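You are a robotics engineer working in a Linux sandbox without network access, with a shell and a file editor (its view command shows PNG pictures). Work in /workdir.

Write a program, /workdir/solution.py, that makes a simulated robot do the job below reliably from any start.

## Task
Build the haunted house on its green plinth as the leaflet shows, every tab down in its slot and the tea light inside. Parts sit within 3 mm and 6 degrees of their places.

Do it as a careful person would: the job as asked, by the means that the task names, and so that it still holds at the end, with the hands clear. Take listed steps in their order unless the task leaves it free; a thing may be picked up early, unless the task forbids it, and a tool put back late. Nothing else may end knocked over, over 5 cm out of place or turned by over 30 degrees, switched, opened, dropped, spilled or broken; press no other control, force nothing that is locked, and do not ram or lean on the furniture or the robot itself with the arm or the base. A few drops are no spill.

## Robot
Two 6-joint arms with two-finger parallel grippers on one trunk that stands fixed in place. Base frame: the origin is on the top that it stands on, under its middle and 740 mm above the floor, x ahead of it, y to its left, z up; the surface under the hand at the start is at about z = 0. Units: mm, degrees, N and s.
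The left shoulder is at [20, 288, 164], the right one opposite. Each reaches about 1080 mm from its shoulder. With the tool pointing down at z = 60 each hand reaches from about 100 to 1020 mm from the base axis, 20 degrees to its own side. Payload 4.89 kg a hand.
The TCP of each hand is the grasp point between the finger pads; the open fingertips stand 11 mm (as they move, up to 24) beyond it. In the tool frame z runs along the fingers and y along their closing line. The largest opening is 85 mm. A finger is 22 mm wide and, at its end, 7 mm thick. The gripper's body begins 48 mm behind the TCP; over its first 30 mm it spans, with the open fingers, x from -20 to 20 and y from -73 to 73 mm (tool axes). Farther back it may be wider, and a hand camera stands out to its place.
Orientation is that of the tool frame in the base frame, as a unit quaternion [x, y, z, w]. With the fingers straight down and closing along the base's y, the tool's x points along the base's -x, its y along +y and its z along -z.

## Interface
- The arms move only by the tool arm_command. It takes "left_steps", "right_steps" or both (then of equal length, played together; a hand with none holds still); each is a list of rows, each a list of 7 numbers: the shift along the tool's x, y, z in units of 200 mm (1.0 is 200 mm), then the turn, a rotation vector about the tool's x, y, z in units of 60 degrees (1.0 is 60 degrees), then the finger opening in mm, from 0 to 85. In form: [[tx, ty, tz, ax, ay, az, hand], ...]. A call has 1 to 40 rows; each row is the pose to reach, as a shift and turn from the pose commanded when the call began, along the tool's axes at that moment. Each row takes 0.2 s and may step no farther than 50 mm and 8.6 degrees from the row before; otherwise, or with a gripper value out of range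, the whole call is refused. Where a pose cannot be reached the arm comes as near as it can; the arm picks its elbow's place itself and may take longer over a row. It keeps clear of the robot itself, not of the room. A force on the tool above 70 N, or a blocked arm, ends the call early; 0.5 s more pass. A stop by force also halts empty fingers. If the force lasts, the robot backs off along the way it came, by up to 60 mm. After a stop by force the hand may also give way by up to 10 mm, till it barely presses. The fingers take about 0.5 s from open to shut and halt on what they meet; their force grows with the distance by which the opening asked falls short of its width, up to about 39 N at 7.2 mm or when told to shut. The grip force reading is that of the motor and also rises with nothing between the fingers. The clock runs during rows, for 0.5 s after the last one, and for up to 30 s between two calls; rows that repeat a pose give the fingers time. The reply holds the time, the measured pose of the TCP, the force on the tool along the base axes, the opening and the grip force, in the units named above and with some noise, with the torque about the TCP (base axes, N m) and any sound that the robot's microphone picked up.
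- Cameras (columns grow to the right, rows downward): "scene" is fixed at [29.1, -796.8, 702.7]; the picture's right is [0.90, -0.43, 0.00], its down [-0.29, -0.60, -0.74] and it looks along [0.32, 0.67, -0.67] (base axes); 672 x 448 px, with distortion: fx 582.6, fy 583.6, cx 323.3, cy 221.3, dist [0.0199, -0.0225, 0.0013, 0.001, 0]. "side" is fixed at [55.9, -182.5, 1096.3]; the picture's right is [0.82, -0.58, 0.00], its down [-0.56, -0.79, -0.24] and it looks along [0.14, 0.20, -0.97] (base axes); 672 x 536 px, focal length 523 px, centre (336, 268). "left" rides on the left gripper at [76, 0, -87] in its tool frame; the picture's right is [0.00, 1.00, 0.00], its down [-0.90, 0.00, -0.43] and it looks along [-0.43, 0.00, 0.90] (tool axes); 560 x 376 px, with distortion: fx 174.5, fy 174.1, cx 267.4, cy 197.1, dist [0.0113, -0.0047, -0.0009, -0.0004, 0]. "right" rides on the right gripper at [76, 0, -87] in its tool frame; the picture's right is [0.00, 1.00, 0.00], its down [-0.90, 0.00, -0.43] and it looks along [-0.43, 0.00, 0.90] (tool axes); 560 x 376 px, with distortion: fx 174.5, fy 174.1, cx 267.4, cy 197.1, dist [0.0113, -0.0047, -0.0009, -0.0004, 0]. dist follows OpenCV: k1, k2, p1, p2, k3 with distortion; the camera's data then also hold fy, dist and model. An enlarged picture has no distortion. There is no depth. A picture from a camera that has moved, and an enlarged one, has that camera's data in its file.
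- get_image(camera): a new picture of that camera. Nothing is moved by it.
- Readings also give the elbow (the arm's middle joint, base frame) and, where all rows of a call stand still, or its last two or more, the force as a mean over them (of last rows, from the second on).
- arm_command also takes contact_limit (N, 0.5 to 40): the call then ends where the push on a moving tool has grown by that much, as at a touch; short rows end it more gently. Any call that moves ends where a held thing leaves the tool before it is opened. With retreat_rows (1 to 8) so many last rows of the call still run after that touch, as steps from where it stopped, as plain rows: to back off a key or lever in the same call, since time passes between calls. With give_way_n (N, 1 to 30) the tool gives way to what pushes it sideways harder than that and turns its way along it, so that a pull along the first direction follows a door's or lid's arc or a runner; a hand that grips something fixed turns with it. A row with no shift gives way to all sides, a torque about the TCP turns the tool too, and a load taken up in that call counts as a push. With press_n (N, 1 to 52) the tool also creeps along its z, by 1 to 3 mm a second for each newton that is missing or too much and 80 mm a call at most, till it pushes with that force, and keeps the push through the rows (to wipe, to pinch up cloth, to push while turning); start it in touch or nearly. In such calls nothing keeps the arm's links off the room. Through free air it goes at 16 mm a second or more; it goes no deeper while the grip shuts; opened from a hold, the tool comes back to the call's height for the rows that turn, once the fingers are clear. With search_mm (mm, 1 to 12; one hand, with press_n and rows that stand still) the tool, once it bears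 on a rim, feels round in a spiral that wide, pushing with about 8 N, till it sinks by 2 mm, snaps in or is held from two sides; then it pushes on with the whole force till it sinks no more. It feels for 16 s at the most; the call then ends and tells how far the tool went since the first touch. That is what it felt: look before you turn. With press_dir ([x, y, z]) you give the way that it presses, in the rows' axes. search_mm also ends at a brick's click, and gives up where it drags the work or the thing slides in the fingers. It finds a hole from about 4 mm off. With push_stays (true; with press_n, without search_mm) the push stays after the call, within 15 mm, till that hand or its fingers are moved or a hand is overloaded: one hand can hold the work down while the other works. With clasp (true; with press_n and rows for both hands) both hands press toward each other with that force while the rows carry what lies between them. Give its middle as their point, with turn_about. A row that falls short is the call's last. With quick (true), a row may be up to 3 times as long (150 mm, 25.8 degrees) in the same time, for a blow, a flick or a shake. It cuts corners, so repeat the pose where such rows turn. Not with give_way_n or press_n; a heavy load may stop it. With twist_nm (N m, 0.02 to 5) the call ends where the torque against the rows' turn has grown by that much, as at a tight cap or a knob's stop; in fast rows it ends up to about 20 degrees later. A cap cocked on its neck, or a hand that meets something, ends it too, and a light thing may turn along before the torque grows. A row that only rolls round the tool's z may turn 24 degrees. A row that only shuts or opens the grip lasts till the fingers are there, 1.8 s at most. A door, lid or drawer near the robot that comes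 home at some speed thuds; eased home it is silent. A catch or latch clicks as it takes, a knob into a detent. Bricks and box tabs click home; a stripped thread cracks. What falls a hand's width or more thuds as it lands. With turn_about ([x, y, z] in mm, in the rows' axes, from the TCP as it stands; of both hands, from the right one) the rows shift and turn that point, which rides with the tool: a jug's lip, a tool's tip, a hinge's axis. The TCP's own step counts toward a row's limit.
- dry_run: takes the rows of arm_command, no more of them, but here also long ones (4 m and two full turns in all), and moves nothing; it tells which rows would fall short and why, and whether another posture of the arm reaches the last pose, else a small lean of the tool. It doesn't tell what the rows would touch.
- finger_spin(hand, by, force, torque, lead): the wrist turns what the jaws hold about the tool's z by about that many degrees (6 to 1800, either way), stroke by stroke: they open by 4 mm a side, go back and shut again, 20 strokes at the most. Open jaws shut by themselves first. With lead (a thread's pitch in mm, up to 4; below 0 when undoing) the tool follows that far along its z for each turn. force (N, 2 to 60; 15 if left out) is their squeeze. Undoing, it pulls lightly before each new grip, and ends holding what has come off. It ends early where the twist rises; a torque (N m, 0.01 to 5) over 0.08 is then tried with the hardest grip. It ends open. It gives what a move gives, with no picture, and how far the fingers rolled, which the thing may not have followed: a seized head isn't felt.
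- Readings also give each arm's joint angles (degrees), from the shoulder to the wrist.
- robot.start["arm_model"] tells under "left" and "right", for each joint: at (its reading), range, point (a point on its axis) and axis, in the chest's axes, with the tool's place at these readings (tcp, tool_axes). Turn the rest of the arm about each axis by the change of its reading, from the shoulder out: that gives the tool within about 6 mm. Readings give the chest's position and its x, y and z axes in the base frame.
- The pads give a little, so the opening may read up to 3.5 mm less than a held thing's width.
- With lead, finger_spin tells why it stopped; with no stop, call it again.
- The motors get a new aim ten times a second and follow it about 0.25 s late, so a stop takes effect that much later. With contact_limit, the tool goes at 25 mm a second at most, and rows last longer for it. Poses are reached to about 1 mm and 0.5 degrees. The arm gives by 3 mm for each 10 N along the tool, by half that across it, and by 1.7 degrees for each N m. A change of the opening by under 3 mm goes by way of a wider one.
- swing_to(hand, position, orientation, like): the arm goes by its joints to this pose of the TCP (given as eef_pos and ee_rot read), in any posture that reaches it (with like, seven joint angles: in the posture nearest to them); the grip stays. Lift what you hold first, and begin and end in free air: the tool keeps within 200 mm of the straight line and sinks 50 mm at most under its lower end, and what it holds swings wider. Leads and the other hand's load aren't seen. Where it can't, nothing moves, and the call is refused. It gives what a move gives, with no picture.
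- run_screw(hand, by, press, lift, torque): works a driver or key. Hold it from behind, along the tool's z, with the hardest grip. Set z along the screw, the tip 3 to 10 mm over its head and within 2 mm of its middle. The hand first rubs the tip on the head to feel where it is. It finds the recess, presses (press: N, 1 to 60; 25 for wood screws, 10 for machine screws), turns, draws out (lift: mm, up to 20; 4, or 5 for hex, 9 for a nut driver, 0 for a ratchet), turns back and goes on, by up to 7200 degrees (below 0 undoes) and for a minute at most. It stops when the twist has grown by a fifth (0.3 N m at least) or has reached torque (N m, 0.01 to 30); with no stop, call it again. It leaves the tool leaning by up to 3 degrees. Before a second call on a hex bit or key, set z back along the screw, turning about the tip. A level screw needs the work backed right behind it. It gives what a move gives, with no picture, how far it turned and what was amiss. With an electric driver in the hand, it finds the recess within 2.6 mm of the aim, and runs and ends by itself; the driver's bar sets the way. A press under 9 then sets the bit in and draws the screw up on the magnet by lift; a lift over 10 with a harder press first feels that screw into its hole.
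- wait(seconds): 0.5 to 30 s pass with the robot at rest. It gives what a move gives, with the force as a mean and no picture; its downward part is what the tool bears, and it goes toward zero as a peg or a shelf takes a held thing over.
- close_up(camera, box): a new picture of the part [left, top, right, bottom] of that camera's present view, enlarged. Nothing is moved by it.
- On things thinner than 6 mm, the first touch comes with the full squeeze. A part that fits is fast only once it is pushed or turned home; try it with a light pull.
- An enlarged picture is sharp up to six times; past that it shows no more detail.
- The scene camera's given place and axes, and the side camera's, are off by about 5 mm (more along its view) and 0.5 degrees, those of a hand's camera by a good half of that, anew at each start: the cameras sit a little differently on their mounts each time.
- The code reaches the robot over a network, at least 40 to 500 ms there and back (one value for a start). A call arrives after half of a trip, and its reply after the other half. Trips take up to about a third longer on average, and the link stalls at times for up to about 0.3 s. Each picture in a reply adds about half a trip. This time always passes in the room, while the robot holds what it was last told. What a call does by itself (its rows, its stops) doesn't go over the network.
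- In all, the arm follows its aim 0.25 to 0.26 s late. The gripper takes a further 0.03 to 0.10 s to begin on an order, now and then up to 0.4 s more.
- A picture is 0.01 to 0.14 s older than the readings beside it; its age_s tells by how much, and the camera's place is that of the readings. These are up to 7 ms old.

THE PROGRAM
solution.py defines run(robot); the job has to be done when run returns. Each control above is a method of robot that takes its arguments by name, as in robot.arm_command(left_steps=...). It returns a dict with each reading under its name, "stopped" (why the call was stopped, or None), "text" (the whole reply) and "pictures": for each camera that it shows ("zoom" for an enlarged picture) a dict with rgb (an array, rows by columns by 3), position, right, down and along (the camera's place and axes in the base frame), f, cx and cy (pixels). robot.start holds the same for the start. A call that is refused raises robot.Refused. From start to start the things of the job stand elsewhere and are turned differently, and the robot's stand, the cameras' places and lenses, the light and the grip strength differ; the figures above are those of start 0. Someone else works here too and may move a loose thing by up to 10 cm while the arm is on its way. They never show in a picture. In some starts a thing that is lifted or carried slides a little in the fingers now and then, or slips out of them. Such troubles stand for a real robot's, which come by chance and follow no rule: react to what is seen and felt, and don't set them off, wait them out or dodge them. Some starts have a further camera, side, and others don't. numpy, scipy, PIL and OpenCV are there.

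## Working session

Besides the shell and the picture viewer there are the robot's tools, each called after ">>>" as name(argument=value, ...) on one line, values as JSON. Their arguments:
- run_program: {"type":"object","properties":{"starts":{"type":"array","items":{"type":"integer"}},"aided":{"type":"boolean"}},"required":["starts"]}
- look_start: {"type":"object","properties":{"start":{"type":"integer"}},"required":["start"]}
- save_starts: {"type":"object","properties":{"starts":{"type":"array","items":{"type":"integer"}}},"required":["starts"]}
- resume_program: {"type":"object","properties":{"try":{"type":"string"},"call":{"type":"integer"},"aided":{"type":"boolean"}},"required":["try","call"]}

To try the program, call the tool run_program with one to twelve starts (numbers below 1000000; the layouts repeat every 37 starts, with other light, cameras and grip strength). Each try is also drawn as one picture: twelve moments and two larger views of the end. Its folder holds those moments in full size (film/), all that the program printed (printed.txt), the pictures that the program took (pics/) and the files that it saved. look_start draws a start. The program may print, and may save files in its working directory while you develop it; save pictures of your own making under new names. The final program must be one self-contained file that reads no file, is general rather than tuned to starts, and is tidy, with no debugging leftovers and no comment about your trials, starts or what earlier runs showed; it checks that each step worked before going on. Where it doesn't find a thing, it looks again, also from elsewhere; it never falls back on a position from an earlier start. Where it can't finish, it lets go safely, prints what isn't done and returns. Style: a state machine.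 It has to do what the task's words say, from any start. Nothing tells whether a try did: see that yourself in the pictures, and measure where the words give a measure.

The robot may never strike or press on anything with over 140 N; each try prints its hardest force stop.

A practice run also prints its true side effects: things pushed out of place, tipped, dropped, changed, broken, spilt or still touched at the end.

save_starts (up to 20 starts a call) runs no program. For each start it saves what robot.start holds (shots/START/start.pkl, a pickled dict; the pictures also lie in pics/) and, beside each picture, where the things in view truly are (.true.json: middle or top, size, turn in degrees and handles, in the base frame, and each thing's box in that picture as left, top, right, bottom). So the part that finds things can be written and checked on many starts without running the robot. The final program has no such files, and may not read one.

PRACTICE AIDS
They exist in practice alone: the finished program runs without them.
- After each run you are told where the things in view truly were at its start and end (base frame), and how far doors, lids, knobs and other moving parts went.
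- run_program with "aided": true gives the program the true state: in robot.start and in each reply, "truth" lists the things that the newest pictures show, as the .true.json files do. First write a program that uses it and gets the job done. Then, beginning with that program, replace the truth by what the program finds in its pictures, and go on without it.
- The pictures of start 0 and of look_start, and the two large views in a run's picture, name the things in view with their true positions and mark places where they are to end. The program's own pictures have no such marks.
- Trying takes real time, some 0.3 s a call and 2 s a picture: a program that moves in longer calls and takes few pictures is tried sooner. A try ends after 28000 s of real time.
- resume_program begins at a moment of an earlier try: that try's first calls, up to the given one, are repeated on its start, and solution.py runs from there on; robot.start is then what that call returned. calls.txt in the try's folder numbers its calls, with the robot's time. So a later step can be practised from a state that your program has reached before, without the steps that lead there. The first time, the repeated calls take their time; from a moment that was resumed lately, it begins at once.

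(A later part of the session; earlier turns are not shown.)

```bash
cd /workdir; cat > /tmp/sum.py <<'E'
import pickle,json,glob
import numpy as np
for s in range(37):
    d=pickle.load(open(f'shots/{s}/start.pkl','rb'))
    th={}
    for f in glob.glob(f'shots/{s}/pics/*.true.json'):
        for t in json.load(open(f))['things']:
            th[(t['name'],tuple(t['centre']))]=t
    def g(n):
        o=[t for k,t in th.items() if k[0]==n]
        if not o: return '-'
        t=o[0]; return '%d,%d,%d/%d'%(*t['centre'],t.get('yaw',0))+('t%d'%t['tilt'] if t.get('tilt') else '')
    print(s,'P',g('house plinth'),'R',g('house roof'),'T',g('battery tea light'),'WH',g('wall holder'),'FH',g('figure holder'),'L',g('haunted house leaflet'), sorted(set(k[0] for k in th)-{'house plinth','house roof','battery tea light','wall holder','figure holder','haunted house leaflet','back gable','door gable','side wall','bare tree','ghost figure','gravestone','picket fence','orange t-shirt','purple t-shirt'}), set(tuple(t['size']) for k,t in th.items() if k[0] in('house plinth','back gable'))-{(210.,160.,29.),(90.,5.,128.)}, d['left_ee_rot'],d['right_ee_rot'])
E
python3 /tmp/sum.py
python3 - <<'E'
import pickle,cv2,numpy as np
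for cam in ['scene','side']:
  ims=[]
  for s in range(12):
    d=pickle.load(open(f'/workdir/shots/{s}/start.pkl','rb'))
    ims.append(cv2.resize(d['pictures'][cam]['rgb'],(504,336)))
  cv2.imwrite(f'/tmp/m_{cam}.png',np.vstack([np.hstack(ims[i*3:i*3+3]) for i in range(4)])[...,::-1])
E
```

```text
0 P 400,-45,15/174 R 342,-221,48/-114t8 T 373,139,18/59 WH 250,245,8/-95 FH 273,-330,8/-90 L 625,-40,133/-90 [] set() [-0.001, 1.0, 0.0, 0.0] [-0.001, 1.0, -0.001, 0.0]
1 P 325,10,15/-2 R 307,-196,48/166t8 T 156,117,18/177 WH 269,290,8/-85 FH 272,-281,8/-91 L 601,-35,133/-96 [] set() [0.0, 1.0, 0.0, 0.0] [0.0, 1.0, 0.0, 0.0]
2 P 202,-9,15/172 R 272,-193,56/-92 T 406,-30,18/36 WH - FH 268,-278,8/-92 L 588,-1,133/-96 [] set() [0.0, 1.0, 0.0, 0.0] [0.0, 1.0, 0.0, 0.0]
3 P 309,-37,15/-76 R 273,-245,56/-90 T 164,-92,18/12 WH 273,250,8/-90 FH 273,-330,8/-90 L 599,-10,133/-83 [] set() [-0.001, 1.0, 0.0, 0.0] [-0.001, 1.0, -0.002, 0.001]
4 P 279,-32,15/-97 R 404,-259,48/166t8 T 371,222,18/-34 WH 273,250,8/-90 FH - L 619,-49,133/-92 [] set() [0.0, 1.0, 0.0, 0.0] [0.0, 1.0, 0.0, 0.0]
5 P 359,1,15/172 R 334,-182,48/2t8 T 178,146,18/24 WH - FH - L 597,-7,133/-90 [] set() [0.0, 1.0, 0.0, 0.0] [0.0, 1.0, 0.0, 0.0]
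6 P 366,33,15/-12 R 179,-169,48/117t8 T 184,383,18/-139 WH 273,300,8/-90 FH 273,-280,8/-90 L 626,-17,133/-89 [] set() [0.0, 1.0, 0.0, 0.0] [0.0, 1.0, 0.0, 0.0]
7 P 319,26,15/-88 R 353,-172,48/-109t8 T 369,239,18/178 WH 273,300,8/-90 FH 277,-278,8/-91 L 607,30,133/-92 [] set() [0.0, 1.0, 0.0, 0.0] [0.0, 1.0, 0.0, 0.0]
8 P 230,46,15/178 R 141,-277,48/-143t8 T 359,215,18/-80 WH 273,300,8/-90 FH 273,-280,8/-90 L 615,65,133/-90 [] set() [0.0, 1.0, 0.0, 0.0] [0.0, 1.0, 0.0, 0.0]
9 P 184,47,15/11 R 394,-120,40/82 T 408,336,18/13 WH 261,349,8/-88 FH 273,-230,8/-90 L 588,82,133/-88 [] set() [0.0, 1.0, 0.0, 0.0] [0.0, 1.0, 0.0, 0.0]
10 P 377,8,15/-28 R 244,-188,48/7t8 T 172,456,18/18 WH 273,300,8/-90 FH 273,-280,8/-90 L 625,10,133/-90 [] set() [0.0, 1.0, 0.0, 0.0] [0.0, 1.0, 0.0, 0.0]
11 P 405,-39,15/-88 R 211,-132,40/-145 T 247,12,18/121 WH 273,250,8/-90 FH - L 620,-91,133/-92 [] set() [0.0, 1.0, 0.0, 0.0] [0.0, 1.0, 0.0, 0.0]
12 P 274,13,15/8 R 141,-242,40/-85 T 397,236,18/-7 WH - FH 277,-269,8/-91 L 611,-34,133/-85 [] set() [0.0, 1.0, 0.0, 0.0] [0.0, 1.0, 0.0, 0.0]
13 P 226,18,15/164 R 323,-197,48/-19t8 T 191,353,25/5t28 WH 273,300,8/-90 FH 273,-280,8/-90 L 618,42,133/-91 [] set() [0.0, 1.0, 0.0, 0.0] [0.0, 1.0, 0.0, 0.0]
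14 P 374,28,15/1 R 340,-175,48/134t8 T 148,21,18/-113 WH 273,299,8/-92 FH - L 619,51,133/-90 [] set() [-0.001, 1.0, 0.0, 0.0] [-0.001, 1.0, -0.001, 0.0]
15 P 239,-21,15/7 R 202,-190,48/3t8 T 331,491,18/-175 WH - FH - L 599,-8,133/-94 [] set() [0.0, 1.0, 0.0, 0.0] [-0.001, 1.0, -0.001, 0.0]
16 P 398,5,15/-2 R 201,80,40/-169 T 161,364,18/146 WH - FH 273,-280,8/-90 L 620,-7,133/-90 [] set() [0.0, 1.0, 0.0, 0.0] [0.0, 1.0, 0.0, 0.0]
17 P 327,19,15/-82 R 304,-174,48/4t8 T 404,224,18/-36 WH - FH - L 612,-47,133/-90 [] set() [0.0, 1.0, 0.0, 0.0] [0.0, 1.0, 0.0, 0.0]
18 P 360,43,15/-4 R 177,-188,48/17t8 T 397,282,18/48 WH 273,300,8/-90 FH - L 605,9,133/-85 [] set() [-0.001, 1.0, 0.0, 0.0] [-0.001, 1.0, -0.002, 0.001]
19 P 207,16,15/84 R 126,-186,51/74t9 T 265,492,18/40 WH - FH 223,-280,8/-90 L 540,45,133/-81 [] set() [-0.001, 1.0, 0.0, 0.0] [-0.001, 1.0, -0.002, 0.001]
20 P 384,63,15/-150 R 240,-161,48/178t8 T 214,18,18/142 WH 273,350,8/-90 FH 273,-230,8/-90 L 627,64,133/-90 [] set() [0.0, 1.0, 0.0, 0.0] [0.0, 1.0, 0.0, 0.0]
21 P 322,10,15/-84 R 170,-195,48/102t8 T 151,85,18/-160 WH 273,300,8/-90 FH 273,-280,8/-90 L 592,-4,133/-83 [] set() [0.0, 1.0, 0.0, 0.0] [0.0, 1.0, 0.0, 0.0]
22 P 226,-8,15/-3 R 357,-171,49/-86t6 T 394,43,18/160 WH - FH 273,-280,8/-90 L 595,-11,133/-95 [] set() [0.0, 1.0, 0.0, 0.0] [0.0, 1.0, 0.0, 0.0]
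23 P 298,20,15/-93 R 294,-192,56/-26 T 342,481,18/-177 WH - FH - L 611,-19,133/-91 [] set() [0.0, 1.0, 0.0, 0.0] [-0.001, 1.0, -0.001, 0.0]
24 P 362,19,15/-1 R 356,-170,48/-1t8 T 191,424,18/-48 WH 273,292,8/-91 FH 273,-280,8/-90 L 604,-35,133/-85 [] set() [0.0, 1.0, 0.0, 0.0] [0.0, 1.0, 0.0, 0.0]
25 P 373,1,15/9 R 160,-231,48/87t10 T 146,0,18/-90 WH 260,298,8/-97 FH 273,-280,8/-90 L 610,38,133/-90 [] set() [0.0, 1.0, 0.0, 0.0] [0.0, 1.0, 0.0, 0.0]
26 P 279,-2,15/-88 R 380,-192,48/-97t8 T 177,193,18/-156 WH 273,300,8/-90 FH 273,-280,8/-90 L 617,-8,133/-91 [] set() [-0.001, 1.0, 0.0, 0.0] [-0.001, 1.0, -0.002, 0.001]
27 P 352,18,15/24 R 144,-218,48/-128t8 T 168,64,18/144 WH - FH - L 605,-4,133/-89 [] set() [-0.001, 1.0, 0.0, 0.0] [0.0, 1.0, 0.0, 0.0]
28 P 217,-7,15/-1 R 164,-281,48/77t8 T 281,496,18/135 WH - FH 276,-269,8/-96 L - [] set() [0.0, 1.0, 0.0, 0.001] [0.0, 1.0, 0.0, 0.0]
29 P 233,15,15/176 R 176,-184,48/27t8 T 321,481,18/-99 WH - FH - L - [] set() [0.0, 1.0, 0.0, 0.0] [0.0, 1.0, 0.0, 0.0]
30 P 218,46,15/5 R 310,-126,48/177t8 T 371,282,18/28 WH 273,350,8/-90 FH 277,-229,8/-94 L 624,71,133/-90 [] set() [0.0, 1.0, 0.0, 0.0] [0.0, 1.0, 0.0, 0.0]
31 P 192,-7,15/-3 R 396,-99,40/123 T 391,233,18/-81 WH - FH 273,-280,8/-90 L 588,30,133/-91 [] set() [0.0, 1.0, 0.0, 0.0] [0.0, 1.0, 0.0, 0.0]
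32 P 208,-58,15/8 R 273,-245,56/-90 T 353,88,18/-14 WH - FH - L 606,-33,133/-85 [] set() [0.0, 1.0, 0.0, 0.0] [0.0, 1.0, 0.001, 0.0]
33 P 375,22,15/-85 R 160,21,40/-8 T 141,134,18/-143 WH 273,300,8/-90 FH 276,-271,8/-92 L 600,46,133/-85 [] set() [0.0, 1.0, 0.0, 0.0] [0.0, 1.0, 0.0, 0.0]
34 P 344,19,15/177 R 171,-198,48/-77t8 T 180,383,18/-111 WH 264,298,8/-90 FH 273,-280,8/-90 L 605,38,133/-85 [] set() [0.0, 1.0, 0.0, 0.0] [0.0, 1.0, 0.0, 0.0]
35 P 378,53,15/82 R 145,-134,48/-37t8 T 148,252,18/-116 WH - FH 273,-230,8/-90 L 597,93,133/-94 [] set() [0.0, 1.0, 0.0, 0.0] [0.0, 1.0, 0.0, 0.0]
36 P 316,9,15/-89 R 329,-171,48/177t8 T 287,498,18/94 WH - FH 273,-280,8/-90 L 597,29,133/-95 [] set() [0.0, 1.0, 0.0, 0.0] [0.0, 1.0, 0.0, 0.0]
```

View /tmp/m_scene.png

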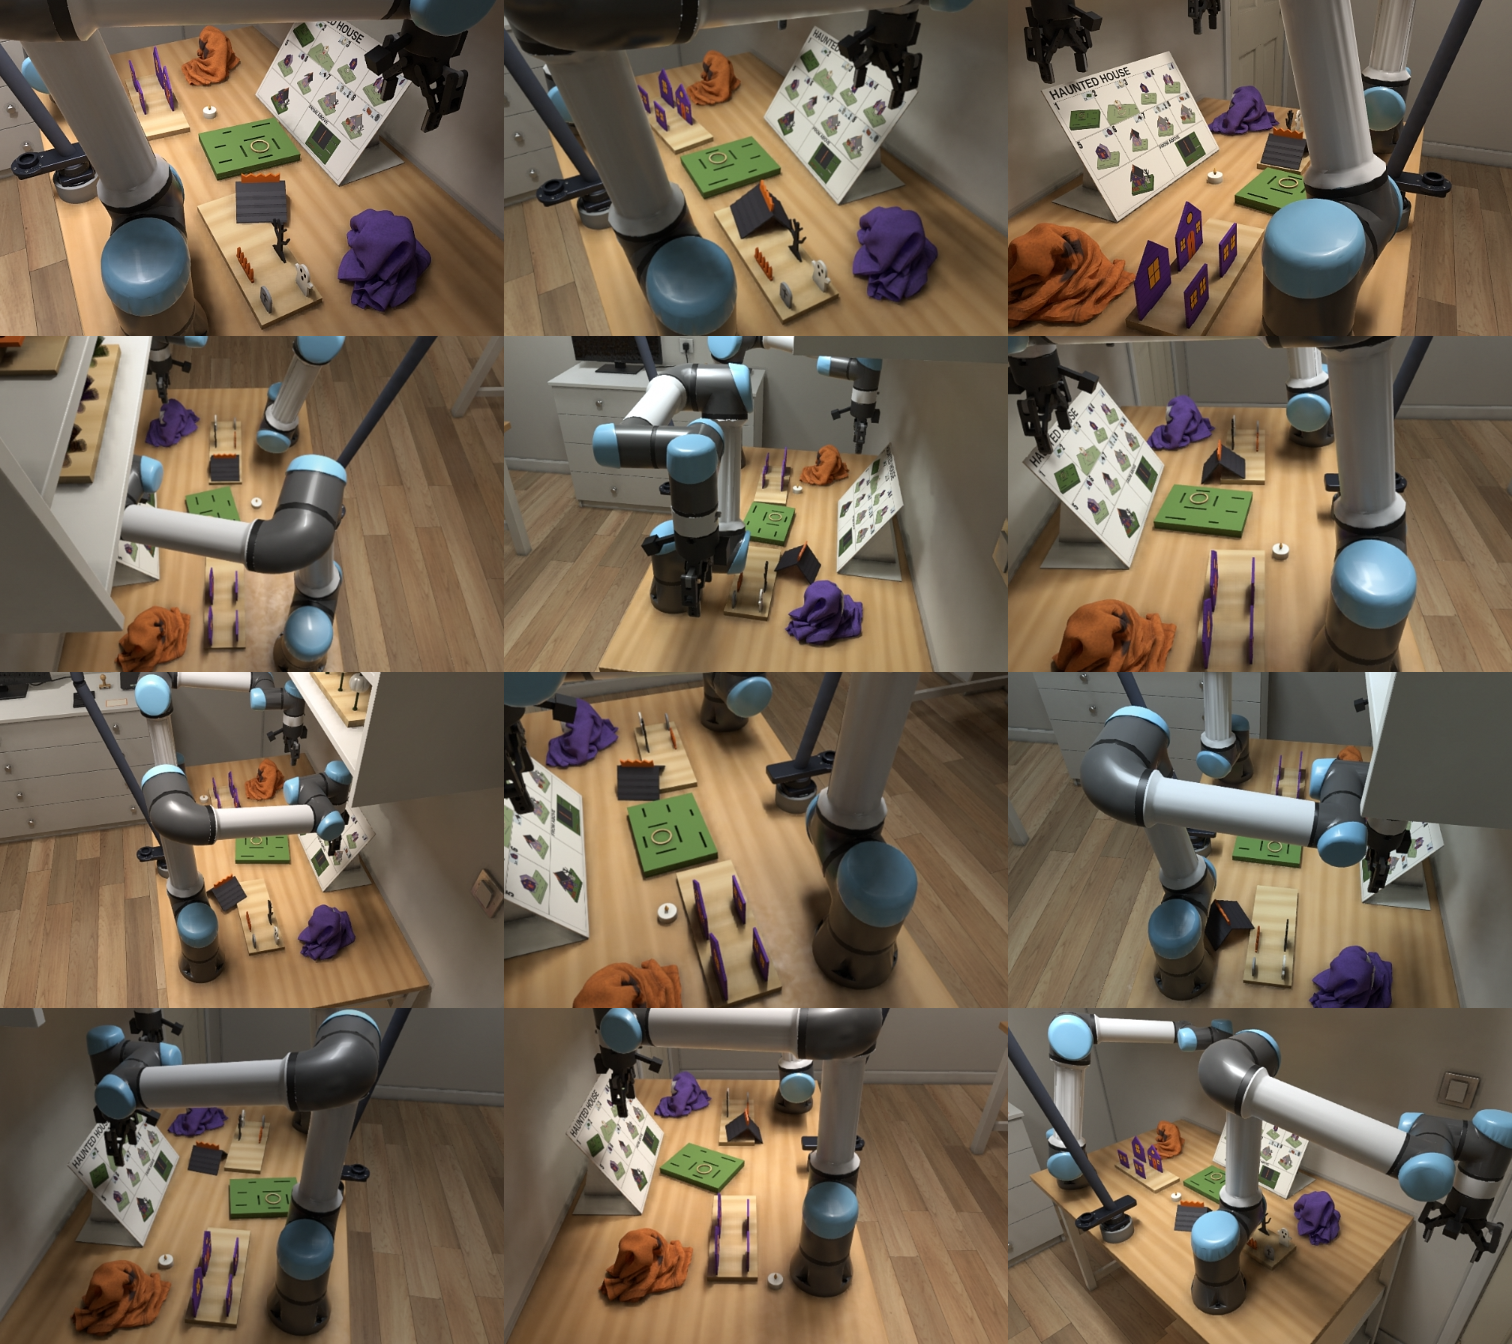

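```bash
mkdir -p /workdir/dev; cd /workdir; cat > dev/base.py <<'E'
import numpy as np, cv2, pickle, json
from scipy.spatial.transform import Rotation as Rot, Slerp

def tool_down(yaw, pitch=0.0):
    """yaw 0: fingers close along base y, camera behind the hand; pitch>0 leans the fingers forward"""
    R0 = np.diag([-1., 1., -1.])
    return Rot.from_euler('z', yaw, degrees=True).as_matrix() @ Rot.from_euler('y', -pitch, degrees=True).as_matrix() @ R0

class Arm:
    def __init__(s, robot, name):
        s.robot, s.name = robot, name
        s.p = np.array(robot.start[name+'_eef_pos'], float)
        s.R = Rot.from_quat(robot.start[name+'_ee_rot']).as_matrix()
        s.g = 85.
    def move(s, p=None, R=None, g=None, step=45., astep=8., hold=0, **kw):
        p = s.p if p is None else np.array(p, float)
        R = s.R if R is None else R
        g = s.g if g is None else g
        d = s.R.T @ (p - s.p)
        rv = Rot.from_matrix(s.R.T @ R).as_rotvec(degrees=True)
        n = max(1, int(np.ceil(max(np.linalg.norm(d)/step, np.linalg.norm(rv)/astep))))
        rows = [[*(d*k/n/200), *(rv*k/n/60), g] for k in range(1, n+1)]
        rows += [rows[-1]]*hold
        r = s.robot.arm_command(**{s.name+'_steps': [[float(v) for v in x] for x in rows]}, **kw)
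        s.p, s.R, s.g = p, R, g
        print(s.name, 'to', np.round(p,1), 'got', r[s.name+'_eef_pos'], r[s.name+'_ee_rot'], 'F', r[s.name+'_ft_force'], 'op', r[s.name+'_opening'], r['stopped'], r[s.name+'_joint angles'], r['time_s'], list(r.get('pictures',{})))
        return r
E
cat > dev/e1.py <<'E'
def run(robot):
    L, R = Arm(robot,'left'), Arm(robot,'right')
    T = {t['name']:t for t in robot.start['truth']}
    print(robot.start['truth'] if False else list(T))
    lc = np.array(T['haunted house leaflet']['centre'])
    r=L.move([450,lc[1]+20,320], tool_down(0,0))
    print(r['text'])
    r=L.move([470,lc[1],300], tool_down(0,10))
    r=robot.get_image(camera='left'); print(r['text'])
    for box in ([140,60,280,154],[270,60,410,154],[140,140,280,234],[270,140,410,234],[140,60,420,248]):
        r=robot.close_up(camera='left', box=box)
        z=r['pictures']['zoom']; print({k:(v if k!='rgb' else v.shape) for k,v in z.items()}, r['time_s'])
    print(r['text'])
    pc=np.array(T['house plinth']['centre'])
    L.move([pc[0]+30,pc[1],160], tool_down(0,0))
    r=robot.get_image(camera='left')
    r=robot.close_up(camera='left', box=[130,20,410,208])
    r=robot.close_up(camera='side', box=[400,50,670,300])
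E
cat dev/base.py dev/e1.py > solution.py
```

```text
(no output)
```

>>> run_program(starts=[0], aided=true)

```text
start 0: the program crashed; ended at 3 s after 4 calls; force stops 0; side effects: none; picture: runs/003_start0/film.png
truly, at the start (base frame, mm): house plinth middle [400.0, -45.0, 15.0], turned 174.0 degrees; back gable middle [296.0, 342.0, 67.0], turned -95.0 degrees; side wall middle [222.0, 348.0, 44.0], turned -95.0 degrees; door gable middle [285.0, 222.0, 67.0], turned -95.0 degrees; bare tree middle [310.0, -365.0, 54.0], turned -90.0 degrees; ghost figure middle [310.0, -448.0, 41.0], turned -90.0 degrees; gravestone middle [236.0, -450.0, 32.0], turned -90.0 degrees; picket fence middle [236.0, -368.0, 27.0], turned -90.0 degrees; side wall middle [212.0, 229.0, 44.0], turned -95.0 degrees; battery tea light middle [373.0, 139.0, 18.0], turned 59.0 degrees; house roof middle [342.0, -221.0, 48.0], turned -114.0 degrees; purple t-shirt middle [482.0, -455.0, 36.0], its own corners (two of the hem, then the upper outer ends) [[483.0, -375.0, 2.0], [493.0, -447.0, 2.0], [390.0, -502.0, 1.0], [565.0, -400.0, 1.0]], the middle of its top edge [469.0, -537.0, 5.0], 19% lying open; haunted house leaflet middle [625.0, -40.0, 133.0], turned -90.0 degrees; orange t-shirt middle [478.0, 375.0, 36.0], its own corners (two of the hem, then the upper outer ends) [[477.0, 296.0, 2.0], [467.0, 368.0, 2.0], [570.0, 422.0, 1.0], [395.0, 320.0, 1.0]], the middle of its top edge [491.0, 457.0, 5.0], 20% lying open; figure holder middle [273.0, -330.0, 8.0], turned -90.0 degrees; wall holder middle [250.0, 245.0, 8.0], turned -95.0 degrees
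truly, at the end (base frame, mm): house plinth middle [400.0, -45.0, 15.0], turned 174.0 degrees; back gable middle [296.0, 342.0, 67.0], turned -95.0 degrees; side wall middle [222.0, 348.0, 44.0], turned -95.0 degrees; door gable middle [285.0, 222.0, 67.0], turned -95.0 degrees; bare tree middle [310.0, -365.0, 54.0], turned -90.0 degrees; ghost figure middle [310.0, -448.0, 41.0], turned -90.0 degrees; gravestone middle [236.0, -450.0, 32.0], turned -90.0 degrees; picket fence middle [236.0, -368.0, 27.0], turned -90.0 degrees; side wall middle [212.0, 229.0, 44.0], turned -95.0 degrees; battery tea light middle [373.0, 139.0, 18.0], turned 59.0 degrees; house roof middle [342.0, -221.0, 48.0], turned -114.0 degrees; haunted house leaflet middle [625.0, -40.0, 133.0], turned -90.0 degrees; purple t-shirt middle [482.0, -455.0, 36.0], its own corners (two of the hem, then the upper outer ends) [[483.0, -375.0, 2.0], [493.0, -447.0, 2.0], [390.0, -502.0, 1.0], [565.0, -400.0, 1.0]], the middle of its top edge [469.0, -537.0, 5.0], 19% lying open; figure holder middle [273.0, -330.0, 8.0], turned -90.0 degrees
['house plinth', 'back gable', 'side wall', 'door gable', 'bare tree', 'ghost figure', 'gravestone', 'picket fence', 'battery tea light', 'house roof', 'purple t-shirt', 'haunted house leaflet', 'orange t-shirt', 'figure holder', 'wall holder']
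left to [450. -20. 320.] got [447.3, -20.6, 321.0] [-0.001, 1.0, 0.002, 0.001] F [-0.7, 0.1, 0.2] op 85.0 None [35.6, 10.8, 0.0, 81.9, 92.6, 90.3, 35.7] 1.5 []
time_s: 1.5
left_eef_pos: [447.3, -20.6, 321.0]
left_ee_rot: [-0.001, 1.0, 0.002, 0.001]
left_ft_force: [-0.7, 0.1, 0.2]
left_moment: [0.01, -0.01, -0.02]
left_opening: 85.0
left_grasp_force: 0.1
left_joint angles: [35.6, 10.8, 0.0, 81.9, 92.6, 90.3, 35.7]
left_elbow: [119.3, 369.3, 582.4]
right_eef_pos: [493.3, -403.4, 320.6]
right_ee_rot: [-0.001, 1.0, -0.001, 0.0]
right_ft_force: [-0.3, -0.8, -0.7]
right_moment: [0.0, -0.02, 0.02]
right_opening: 85.4
right_grasp_force: 0.1
right_joint angles: [-15.8, -10.7, 0.0, 103.5, 92.8, 90.1, -15.8]
right_elbow: [-18.0, -391.8, 583.9]
left joints allow a turn about the tool's z of: [210.0, -140.0]
chest position: [0.1, -0.1, 164.0]
chest axes: [[1.0, 0.0, 0.0], [0.0, 1.0, 0.0], [0.0, 0.0, 1.0]]
left to [470. -40. 300.] got [468.1, -39.1, 300.8] [-0.001, 0.996, 0.001, 0.085] F [-0.8, 0.5, 0.0] op 85.0 None [38.2, 11.6, 0.0, 86.4, 105.7, 96.2, 37.9] 2.6 []
taken
Traceback (most recent call last):
  File "solution.py", line 39, in run
    z=r['pictures']['zoom']; print({k:(v if k!='rgb' else v.shape) for k,v in z.items()}, r['time_s'])
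                                                                                          ~^^^^^^^^^^
KeyError: 'time_s'
```

```bash
cd /workdir; sed -i "s/, r\['time_s'\])$/)/" dev/e1.py; cat dev/base.py dev/e1.py > solution.py; ls runs/003_start0 runs/003_start0/*/; cat runs/003_start0/calls.txt | cut -c1-300
```

```text
runs/003_start0:
calls.txt
film
film.png
pics
printed.txt
solution.py

runs/003_start0/film/:
00_0s.png
01_0s.png
02_0s.png
03_0s.png
04_0s.png
05_0s.png
06_3s.png
07_3s.png
08_3s.png
09_3s.png
10_3s.png
11_3s.png

runs/003_start0/pics/:
000_left.json
000_left.png
000_right.json
000_right.png
000_scene.json
000_scene.png
000_side.json
000_side.png
003_left.json
003_left.png
004_zoom.json
004_zoom.png
1 1.5 s arm_command
2 2.6 s arm_command
3 2.8 s get_image
4 3.2 s close_up
```

>>> run_program(starts=[0], aided=true)

```text
start 0: the program ran to its end; ended at 7 s after 12 calls; force stops 0; side effects: none; picture: runs/004_start0/film.png
truly, at the start (base frame, mm): house plinth middle [400.0, -45.0, 15.0], turned 174.0 degrees; back gable middle [296.0, 342.0, 67.0], turned -95.0 degrees; side wall middle [222.0, 348.0, 44.0], turned -95.0 degrees; door gable middle [285.0, 222.0, 67.0], turned -95.0 degrees; bare tree middle [310.0, -365.0, 54.0], turned -90.0 degrees; ghost figure middle [310.0, -448.0, 41.0], turned -90.0 degrees; gravestone middle [236.0, -450.0, 32.0], turned -90.0 degrees; picket fence middle [236.0, -368.0, 27.0], turned -90.0 degrees; side wall middle [212.0, 229.0, 44.0], turned -95.0 degrees; battery tea light middle [373.0, 139.0, 18.0], turned 59.0 degrees; house roof middle [342.0, -221.0, 48.0], turned -114.0 degrees; purple t-shirt middle [482.0, -455.0, 36.0], its own corners (two of the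 hem, then the upper outer ends) [[483.0, -375.0, 2.0], [493.0, -447.0, 2.0], [390.0, -502.0, 1.0], [565.0, -400.0, 1.0]], the middle of its top edge [469.0, -537.0, 5.0], 19% lying open; haunted house leaflet middle [625.0, -40.0, 133.0], turned -90.0 degrees; orange t-shirt middle [478.0, 375.0, 36.0], its own corners (two of the hem, then the upper outer ends) [[477.0, 296.0, 2.0], [467.0, 368.0, 2.0], [570.0, 422.0, 1.0], [395.0, 320.0, 1.0]], the middle of its top edge [491.0, 457.0, 5.0], 20% lying open; figure holder middle [273.0, -330.0, 8.0], turned -90.0 degrees; wall holder middle [250.0, 245.0, 8.0], turned -95.0 degrees
truly, at the end (base frame, mm): house plinth middle [400.0, -45.0, 15.0], turned 174.0 degrees; back gable middle [296.0, 342.0, 67.0], turned -95.0 degrees; side wall middle [222.0, 348.0, 44.0], turned -95.0 degrees; door gable middle [285.0, 222.0, 67.0], turned -95.0 degrees; bare tree middle [310.0, -365.0, 54.0], turned -90.0 degrees; ghost figure middle [310.0, -448.0, 41.0], turned -90.0 degrees; gravestone middle [236.0, -450.0, 32.0], turned -90.0 degrees; picket fence middle [236.0, -368.0, 27.0], turned -90.0 degrees; side wall middle [212.0, 229.0, 44.0], turned -95.0 degrees; battery tea light middle [373.0, 139.0, 18.0], turned 59.0 degrees; house roof middle [342.0, -221.0, 48.0], turned -114.0 degrees; haunted house leaflet middle [625.0, -40.0, 133.0], turned -90.0 degrees; purple t-shirt middle [482.0, -455.0, 36.0], its own corners (two of the hem, then the upper outer ends) [[483.0, -375.0, 2.0], [493.0, -447.0, 2.0], [390.0, -502.0, 1.0], [565.0, -400.0, 1.0]], the middle of its top edge [469.0, -537.0, 5.0], 19% lying open; figure holder middle [273.0, -330.0, 8.0], turned -90.0 degrees; wall holder middle [250.0,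 245.0, 8.0], turned -95.0 degrees; orange t-shirt middle [478.0, 375.0, 36.0], its own corners (two of the hem, then the upper outer ends) [[477.0, 296.0, 2.0], [467.0, 368.0, 2.0], [570.0, 422.0, 1.0], [395.0, 320.0, 1.0]], the middle of its top edge [491.0, 457.0, 5.0], 20% lying open
.8, 0.0, 81.9, 92.6, 90.3, 35.7] 1.5 []
time_s: 1.5
left_eef_pos: [447.1, -20.7, 320.9]
left_ee_rot: [-0.001, 1.0, 0.002, 0.001]
left_ft_force: [-0.7, 0.0, 0.2]
left_moment: [0.02, -0.01, -0.02]
left_opening: 85.0
left_grasp_force: 0.1
left_joint angles: [35.6, 10.8, 0.0, 81.9, 92.6, 90.3, 35.7]
left_elbow: [119.3, 369.3, 582.4]
right_eef_pos: [493.4, -403.2, 320.7]
right_ee_rot: [-0.001, 1.0, -0.001, 0.0]
right_ft_force: [-0.3, -0.8, -0.8]
right_moment: [0.0, -0.02, 0.02]
right_opening: 85.4
right_grasp_force: 0.1
right_joint angles: [-15.7, -10.7, 0.0, 103.5, 92.8, 90.1, -15.8]
right_elbow: [-18.0, -391.8, 583.9]
left joints allow a turn about the tool's z of: [210.0, -140.0]
chest position: [0.1, -0.1, 164.0]
chest axes: [[1.0, 0.0, 0.0], [0.0, 1.0, 0.0], [0.0, 0.0, 1.0]]
left to [470. -40. 300.] got [468.1, -39.2, 300.8] [-0.001, 0.996, 0.001, 0.085] F [-0.8, 0.5, 0.0] op 85.0 None [38.3, 11.6, 0.0, 86.4, 105.6, 96.2, 37.9] 2.6 []
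taken
{'position': array([378.4, -39.3, 373.4]), 'right': array([-4.e-04,  1.e+00,  1.e-04]), 'down': array([8.150e-01, 3.000e-04, 5.795e-01]), 'along': array([ 5.795e-01,  4.000e-04, -8.150e-01]), 'f': 700.5, 'cx': 508.8, 'cy': 547.3, 'age_s': 0.105, 'rgb': (375, 560, 3)}
{'position': array([378.5, -39.2, 373.4]), 'right': array([-4.e-04,  1.e+00,  1.e-04]), 'down': array([8.150e-01, 4.000e-04, 5.794e-01]), 'along': array([ 5.794e-01,  3.000e-04, -8.150e-01]), 'f': 700.5, 'cx': -10.0, 'cy': 547.3, 'age_s': 0.133, 'rgb': (375, 560, 3)}
{'position': array([378.5, -39.2, 373.4]), 'right': array([-5.e-04,  1.e+00,  1.e-04]), 'down': array([8.151e-01, 4.000e-04, 5.794e-01]), 'along': array([ 5.794e-01,  3.000e-04, -8.151e-01]), 'f': 696.6, 'cx': 507.6, 'cy': 227.9, 'age_s': 0.117, 'rgb': (375, 560, 3)}
{'position': array([378.5, -39.3, 373.4]), 'right': array([-5.e-04,  1.e+00,  1.e-04]), 'down': array([8.151e-01, 4.000e-04, 5.793e-01]), 'along': array([ 5.793e-01,  4.000e-04, -8.151e-01]), 'f': 696.6, 'cx': -8.8, 'cy': 227.9, 'age_s': 0.101, 'rgb': (375, 560, 3)}
{'position': array([378.5, -39.3, 373.4]), 'right': array([-4.e-04,  1.e+00,  1.e-04]), 'down': array([8.151e-01, 3.000e-04, 5.793e-01]), 'along': array([ 5.793e-01,  3.000e-04, -8.151e-01]), 'f': 349.6, 'cx': 254.7, 'cy': 273.1, 'age_s': 0.108, 'rgb': (375, 560, 3)}
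2.00 times; it has an f, cx and cy of its own
left to [430. -45. 160.] got [428.2, -46.5, 161.3] [-0.001, 1.0, 0.0, 0.003] F [-0.8, -0.6, 0.3] op 85.0 None [38.8, 16.9, 0.0, 98.4, 115.6, 90.2, 38.9] 6.2 []
```

```bash
cd /workdir; cat > dev/mos.py <<'E'
import sys,cv2,numpy as np
# usage: mos.py out cols scale files...
out,cols,sc=sys.argv[1],int(sys.argv[2]),float(sys.argv[3])
ims=[]
for f in sys.argv[4:]:
    im=cv2.imread(f); im=cv2.resize(im,None,fx=sc,fy=sc,interpolation=cv2.INTER_AREA if sc<1 else cv2.INTER_CUBIC)
    cv2.putText(im,f.split('/')[-1][:-4],(4,14),0,0.45,(0,255,255),1); ims.append(im)
h=max(i.shape[0] for i in ims); w=max(i.shape[1] for i in ims)
rows=(len(ims)+cols-1)//cols
M=np.zeros((rows*h,cols*w,3),np.uint8)
for k,i in enumerate(ims): M[k//cols*h:k//cols*h+i.shape[0],k%cols*w:k%cols*w+i.shape[1]]=i
cv2.imwrite(out,M)
E
ls runs/004_start0/pics/*.png; python3 dev/mos.py /tmp/m.png 3 1 $(ls runs/004_start0/pics/*.png | grep -v /000)
```

```text
runs/004_start0/pics/000_left.png
runs/004_start0/pics/000_right.png
runs/004_start0/pics/000_scene.png
runs/004_start0/pics/000_side.png
runs/004_start0/pics/003_left.png
runs/004_start0/pics/004_zoom.png
runs/004_start0/pics/005_zoom.png
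runs/004_start0/pics/006_zoom.png
runs/004_start0/pics/007_zoom.png
runs/004_start0/pics/008_zoom.png
runs/004_start0/pics/011_left.png
runs/004_start0/pics/012_zoom.png
runs/004_start0/pics/013_zoom.png
```

View /tmp/m.png

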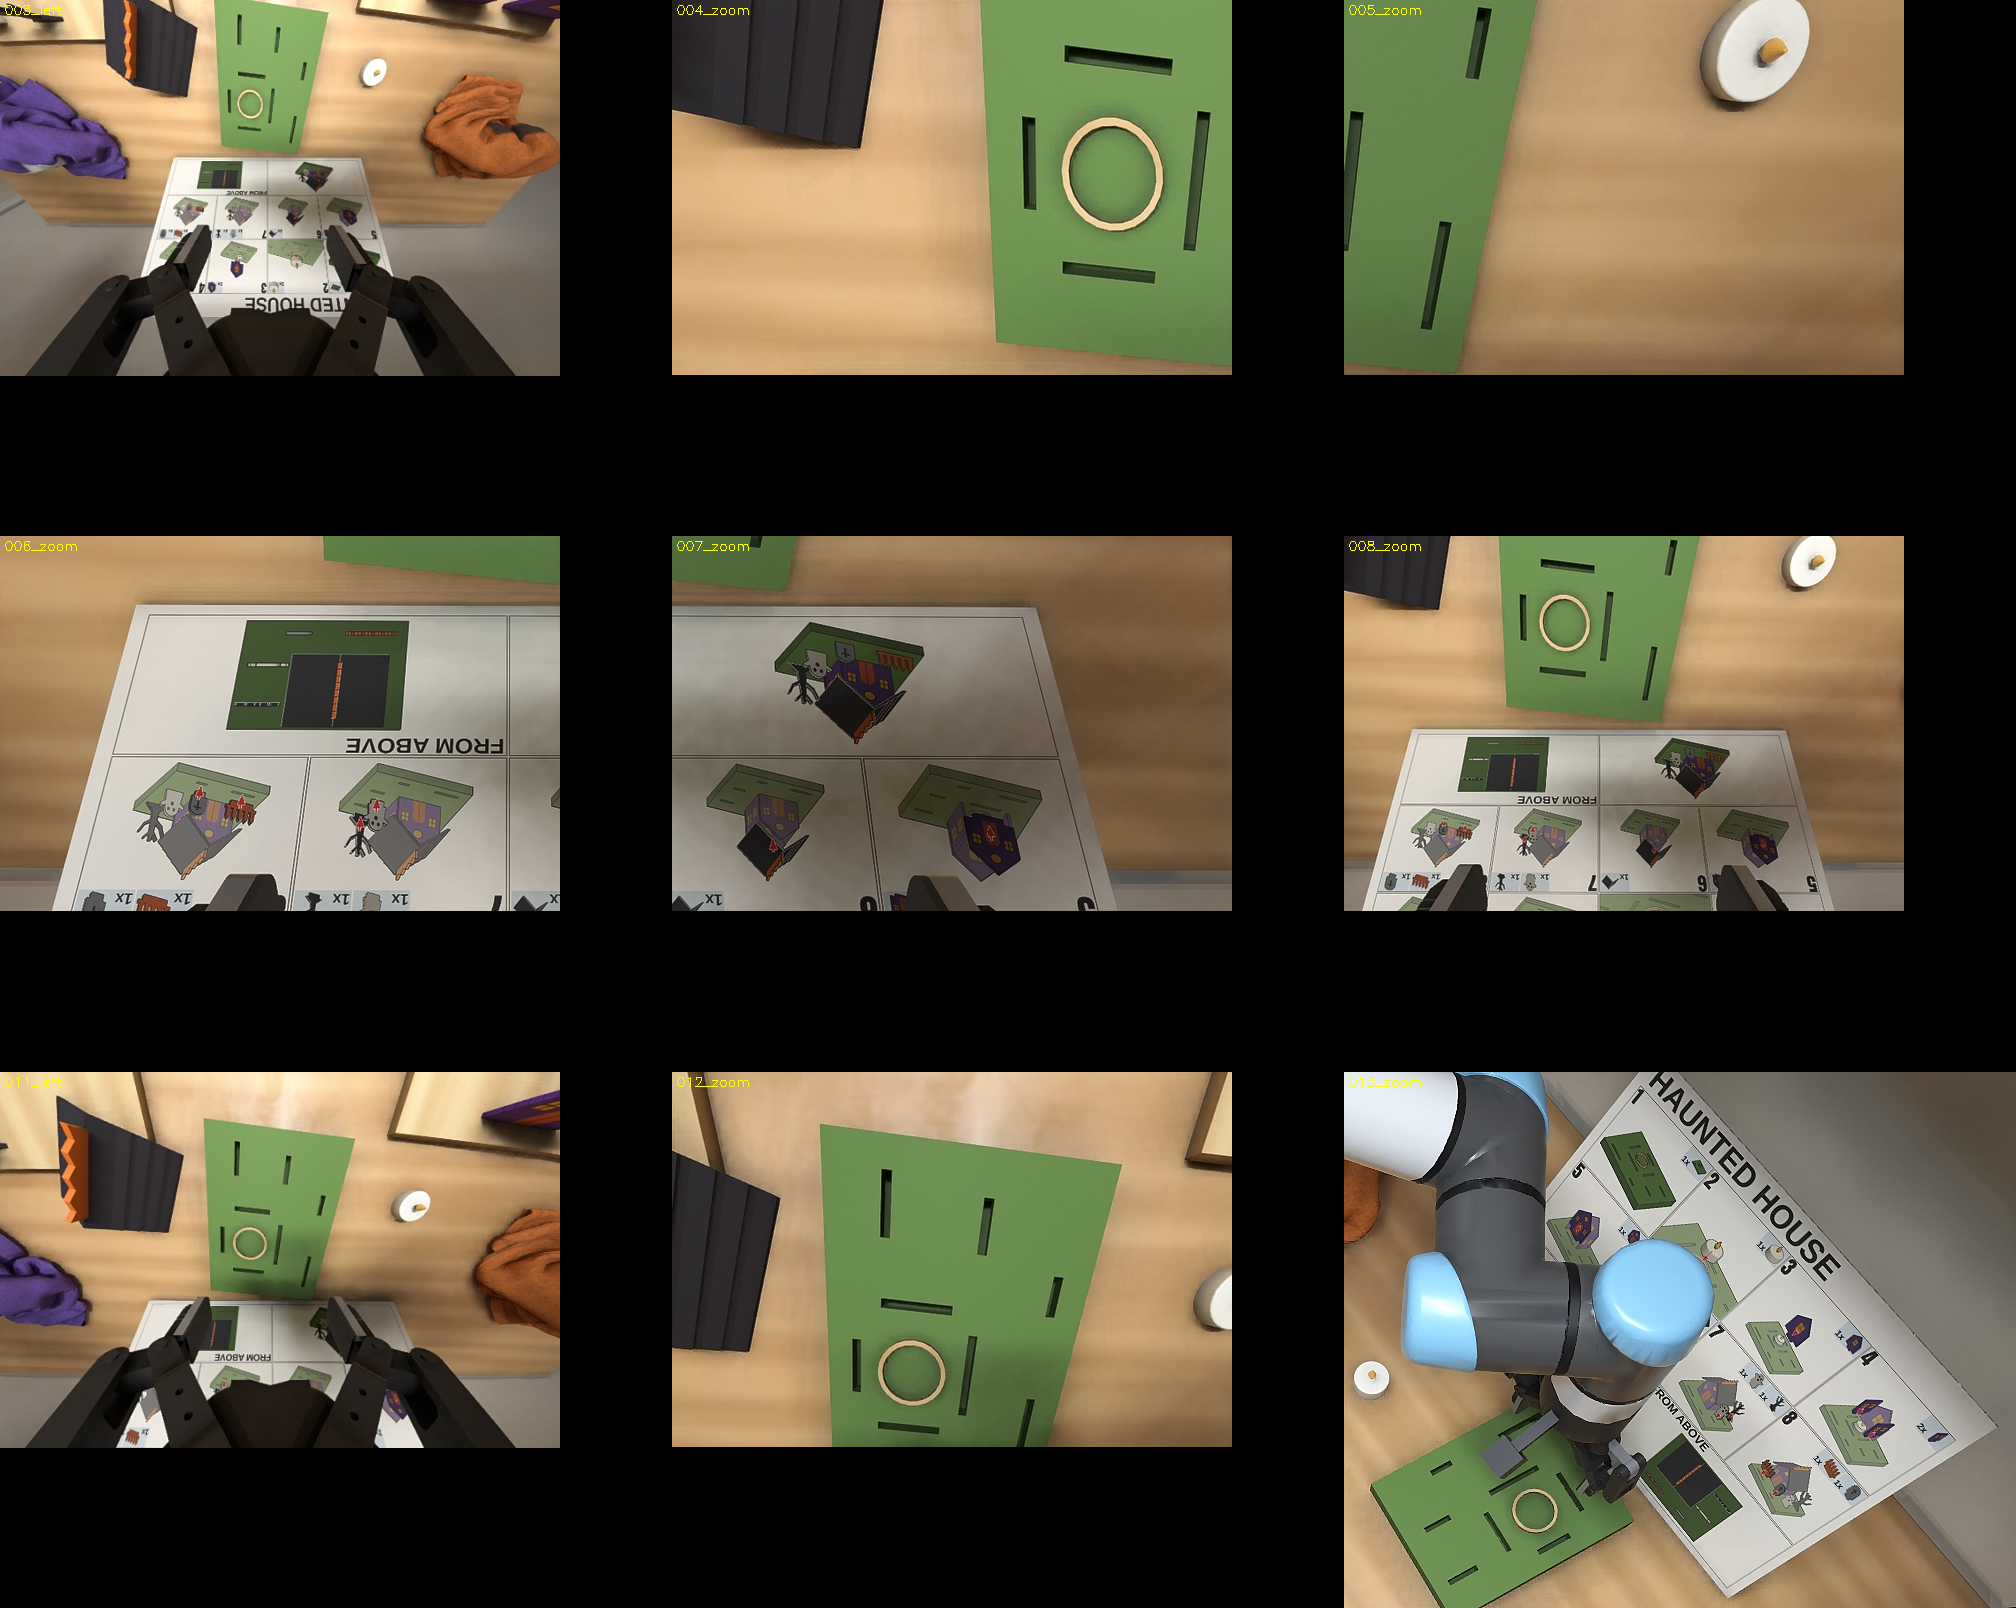

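```bash
cd /workdir; cat >> dev/base.py <<'E'

def project(c, P):
    P = np.atleast_2d(P) - c['position']
    x, y, z = P @ c['right'], P @ c['down'], P @ c['along']
    return np.c_[c['cx'] + c['f']*x/z, c['cy'] + c.get('fy', c['f'])*y/z]
def handcam(r, name):
    p = np.array(r[name+'_eef_pos']); R = Rot.from_quat(r[name+'_ee_rot']).as_matrix()
    return dict(position=p+R@[76,0,-87], right=R@[0,1,0], down=R@[-.9028,0,-.4302], along=R@[-.4302,0,.9028], f=174.5, cx=267.4, cy=197.1)
def zoom(robot, name, c, P, rad):
    u = project(c, P)[0]; d = (np.array(P)-c['position'])@c['along']
    h = max(rad*c['f']/d, 31); w = h*560/376
    l = np.clip(u[0]-w,0,560-2*w); t=np.clip(u[1]-h,0,376-2*h)
    return robot.close_up(camera=name, box=[int(l),int(t),int(l+2*w),int(t+2*h)])
E
cat > dev/e2.py <<'E'
def run(robot):
    L, R = Arm(robot,'left'), Arm(robot,'right')
    T = {t['name']:t for t in robot.start['truth']}
    lc = np.array(T['haunted house leaflet']['centre'])
    L.move([450,lc[1]+20,330], tool_down(0,0))
    r=L.move([500,lc[1],330], tool_down(0,55),hold=3)
    c=handcam(r,'left')
    robot.get_image(camera='left')
    b=np.array([528,lc[1],0.]); up=np.array([.545,0,.84])
    for v in (225,135):
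        for y in (150,50,-50,-150):
            zoom(robot,'left',c,b+up*v+[0,y,0],45)
    for y in (100,-100): zoom(robot,'left',c,b+up*50+[0,y,0],50)
E
cat dev/base.py dev/e2.py > solution.py
```

```text
(no output)
```

>>> run_program(starts=[0], aided=true)

```text
start 0: the program ran to its end; ended at 8 s after 13 calls; force stops 0; side effects: none; picture: runs/005_start0/film.png
truly, at the start (base frame, mm): house plinth middle [400.0, -45.0, 15.0], turned 174.0 degrees; back gable middle [296.0, 342.0, 67.0], turned -95.0 degrees; side wall middle [222.0, 348.0, 44.0], turned -95.0 degrees; door gable middle [285.0, 222.0, 67.0], turned -95.0 degrees; bare tree middle [310.0, -365.0, 54.0], turned -90.0 degrees; ghost figure middle [310.0, -448.0, 41.0], turned -90.0 degrees; gravestone middle [236.0, -450.0, 32.0], turned -90.0 degrees; picket fence middle [236.0, -368.0, 27.0], turned -90.0 degrees; side wall middle [212.0, 229.0, 44.0], turned -95.0 degrees; battery tea light middle [373.0, 139.0, 18.0], turned 59.0 degrees; house roof middle [342.0, -221.0, 48.0], turned -114.0 degrees; purple t-shirt middle [482.0, -455.0, 36.0], its own corners (two of the hem, then the upper outer ends) [[483.0, -375.0, 2.0], [493.0, -447.0, 2.0], [390.0, -502.0, 1.0], [565.0, -400.0, 1.0]], the middle of its top edge [469.0, -537.0, 5.0], 19% lying open; haunted house leaflet middle [625.0, -40.0, 133.0], turned -90.0 degrees; orange t-shirt middle [478.0, 375.0, 36.0], its own corners (two of the hem, then the upper outer ends) [[477.0, 296.0, 2.0], [467.0, 368.0, 2.0], [570.0, 422.0, 1.0], [395.0, 320.0, 1.0]], the middle of its top edge [491.0, 457.0, 5.0], 20% lying open; figure holder middle [273.0, -330.0, 8.0], turned -90.0 degrees; wall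 holder middle [250.0, 245.0, 8.0], turned -95.0 degrees
truly, at the end (base frame, mm): house plinth middle [400.0, -45.0, 15.0], turned 174.0 degrees; back gable middle [296.0, 342.0, 67.0], turned -95.0 degrees; side wall middle [222.0, 348.0, 44.0], turned -95.0 degrees; door gable middle [285.0, 222.0, 67.0], turned -95.0 degrees; bare tree middle [310.0, -365.0, 54.0], turned -90.0 degrees; ghost figure middle [310.0, -448.0, 41.0], turned -90.0 degrees; gravestone middle [236.0, -450.0, 32.0], turned -90.0 degrees; picket fence middle [236.0, -368.0, 27.0], turned -90.0 degrees; side wall middle [212.0, 229.0, 44.0], turned -95.0 degrees; battery tea light middle [373.0, 139.0, 18.0], turned 59.0 degrees; house roof middle [342.0, -221.0, 48.0], turned -114.0 degrees; haunted house leaflet middle [625.0, -40.0, 133.0], turned -90.0 degrees; purple t-shirt middle [482.0, -455.0, 36.0], its own corners (two of the hem, then the upper outer ends) [[483.0, -375.0, 2.0], [493.0, -447.0, 2.0], [390.0, -502.0, 1.0], [565.0, -400.0, 1.0]], the middle of its top edge [469.0, -537.0, 5.0], 19% lying open; figure holder middle [273.0, -330.0, 8.0], turned -90.0 degrees
left to [450. -20. 330.] got [447.5, -20.6, 331.3] [0.0, 1.0, 0.001, 0.001] F [-0.5, 0.5, 0.3] op 85.0 None [35.5, 10.7, 0.0, 80.5, 91.2, 90.1, 35.5] 1.6 []
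left to [500. -40. 330.] got [499.9, -39.4, 329.1] [0.001, 0.887, 0.001, 0.462] F [-0.3, 0.4, 0.0] op 85.0 None [47.3, 11.3, 0.0, 106.5, 161.8, 127.1, 31.8] 4.4 []
```

```bash
cd /workdir; d=$(ls -d runs/* | tail -1); python3 - <<E
import cv2,glob,numpy as np
fs=sorted(f for f in glob.glob('$d/pics/*.png') if '/000_' not in f)
ims=[cv2.resize(cv2.imread(f),(560,376))[::-1,::-1] for f in fs]
ims=[np.clip(i*1.3,0,255).astype(np.uint8) for i in ims]
ims+= [ims[0]*0]*(12-len(ims))
cv2.imwrite('/tmp/m.png',np.vstack([np.hstack(ims[i*3:i*3+3]) for i in range(4)]))
E
```

```text
(no output)
```

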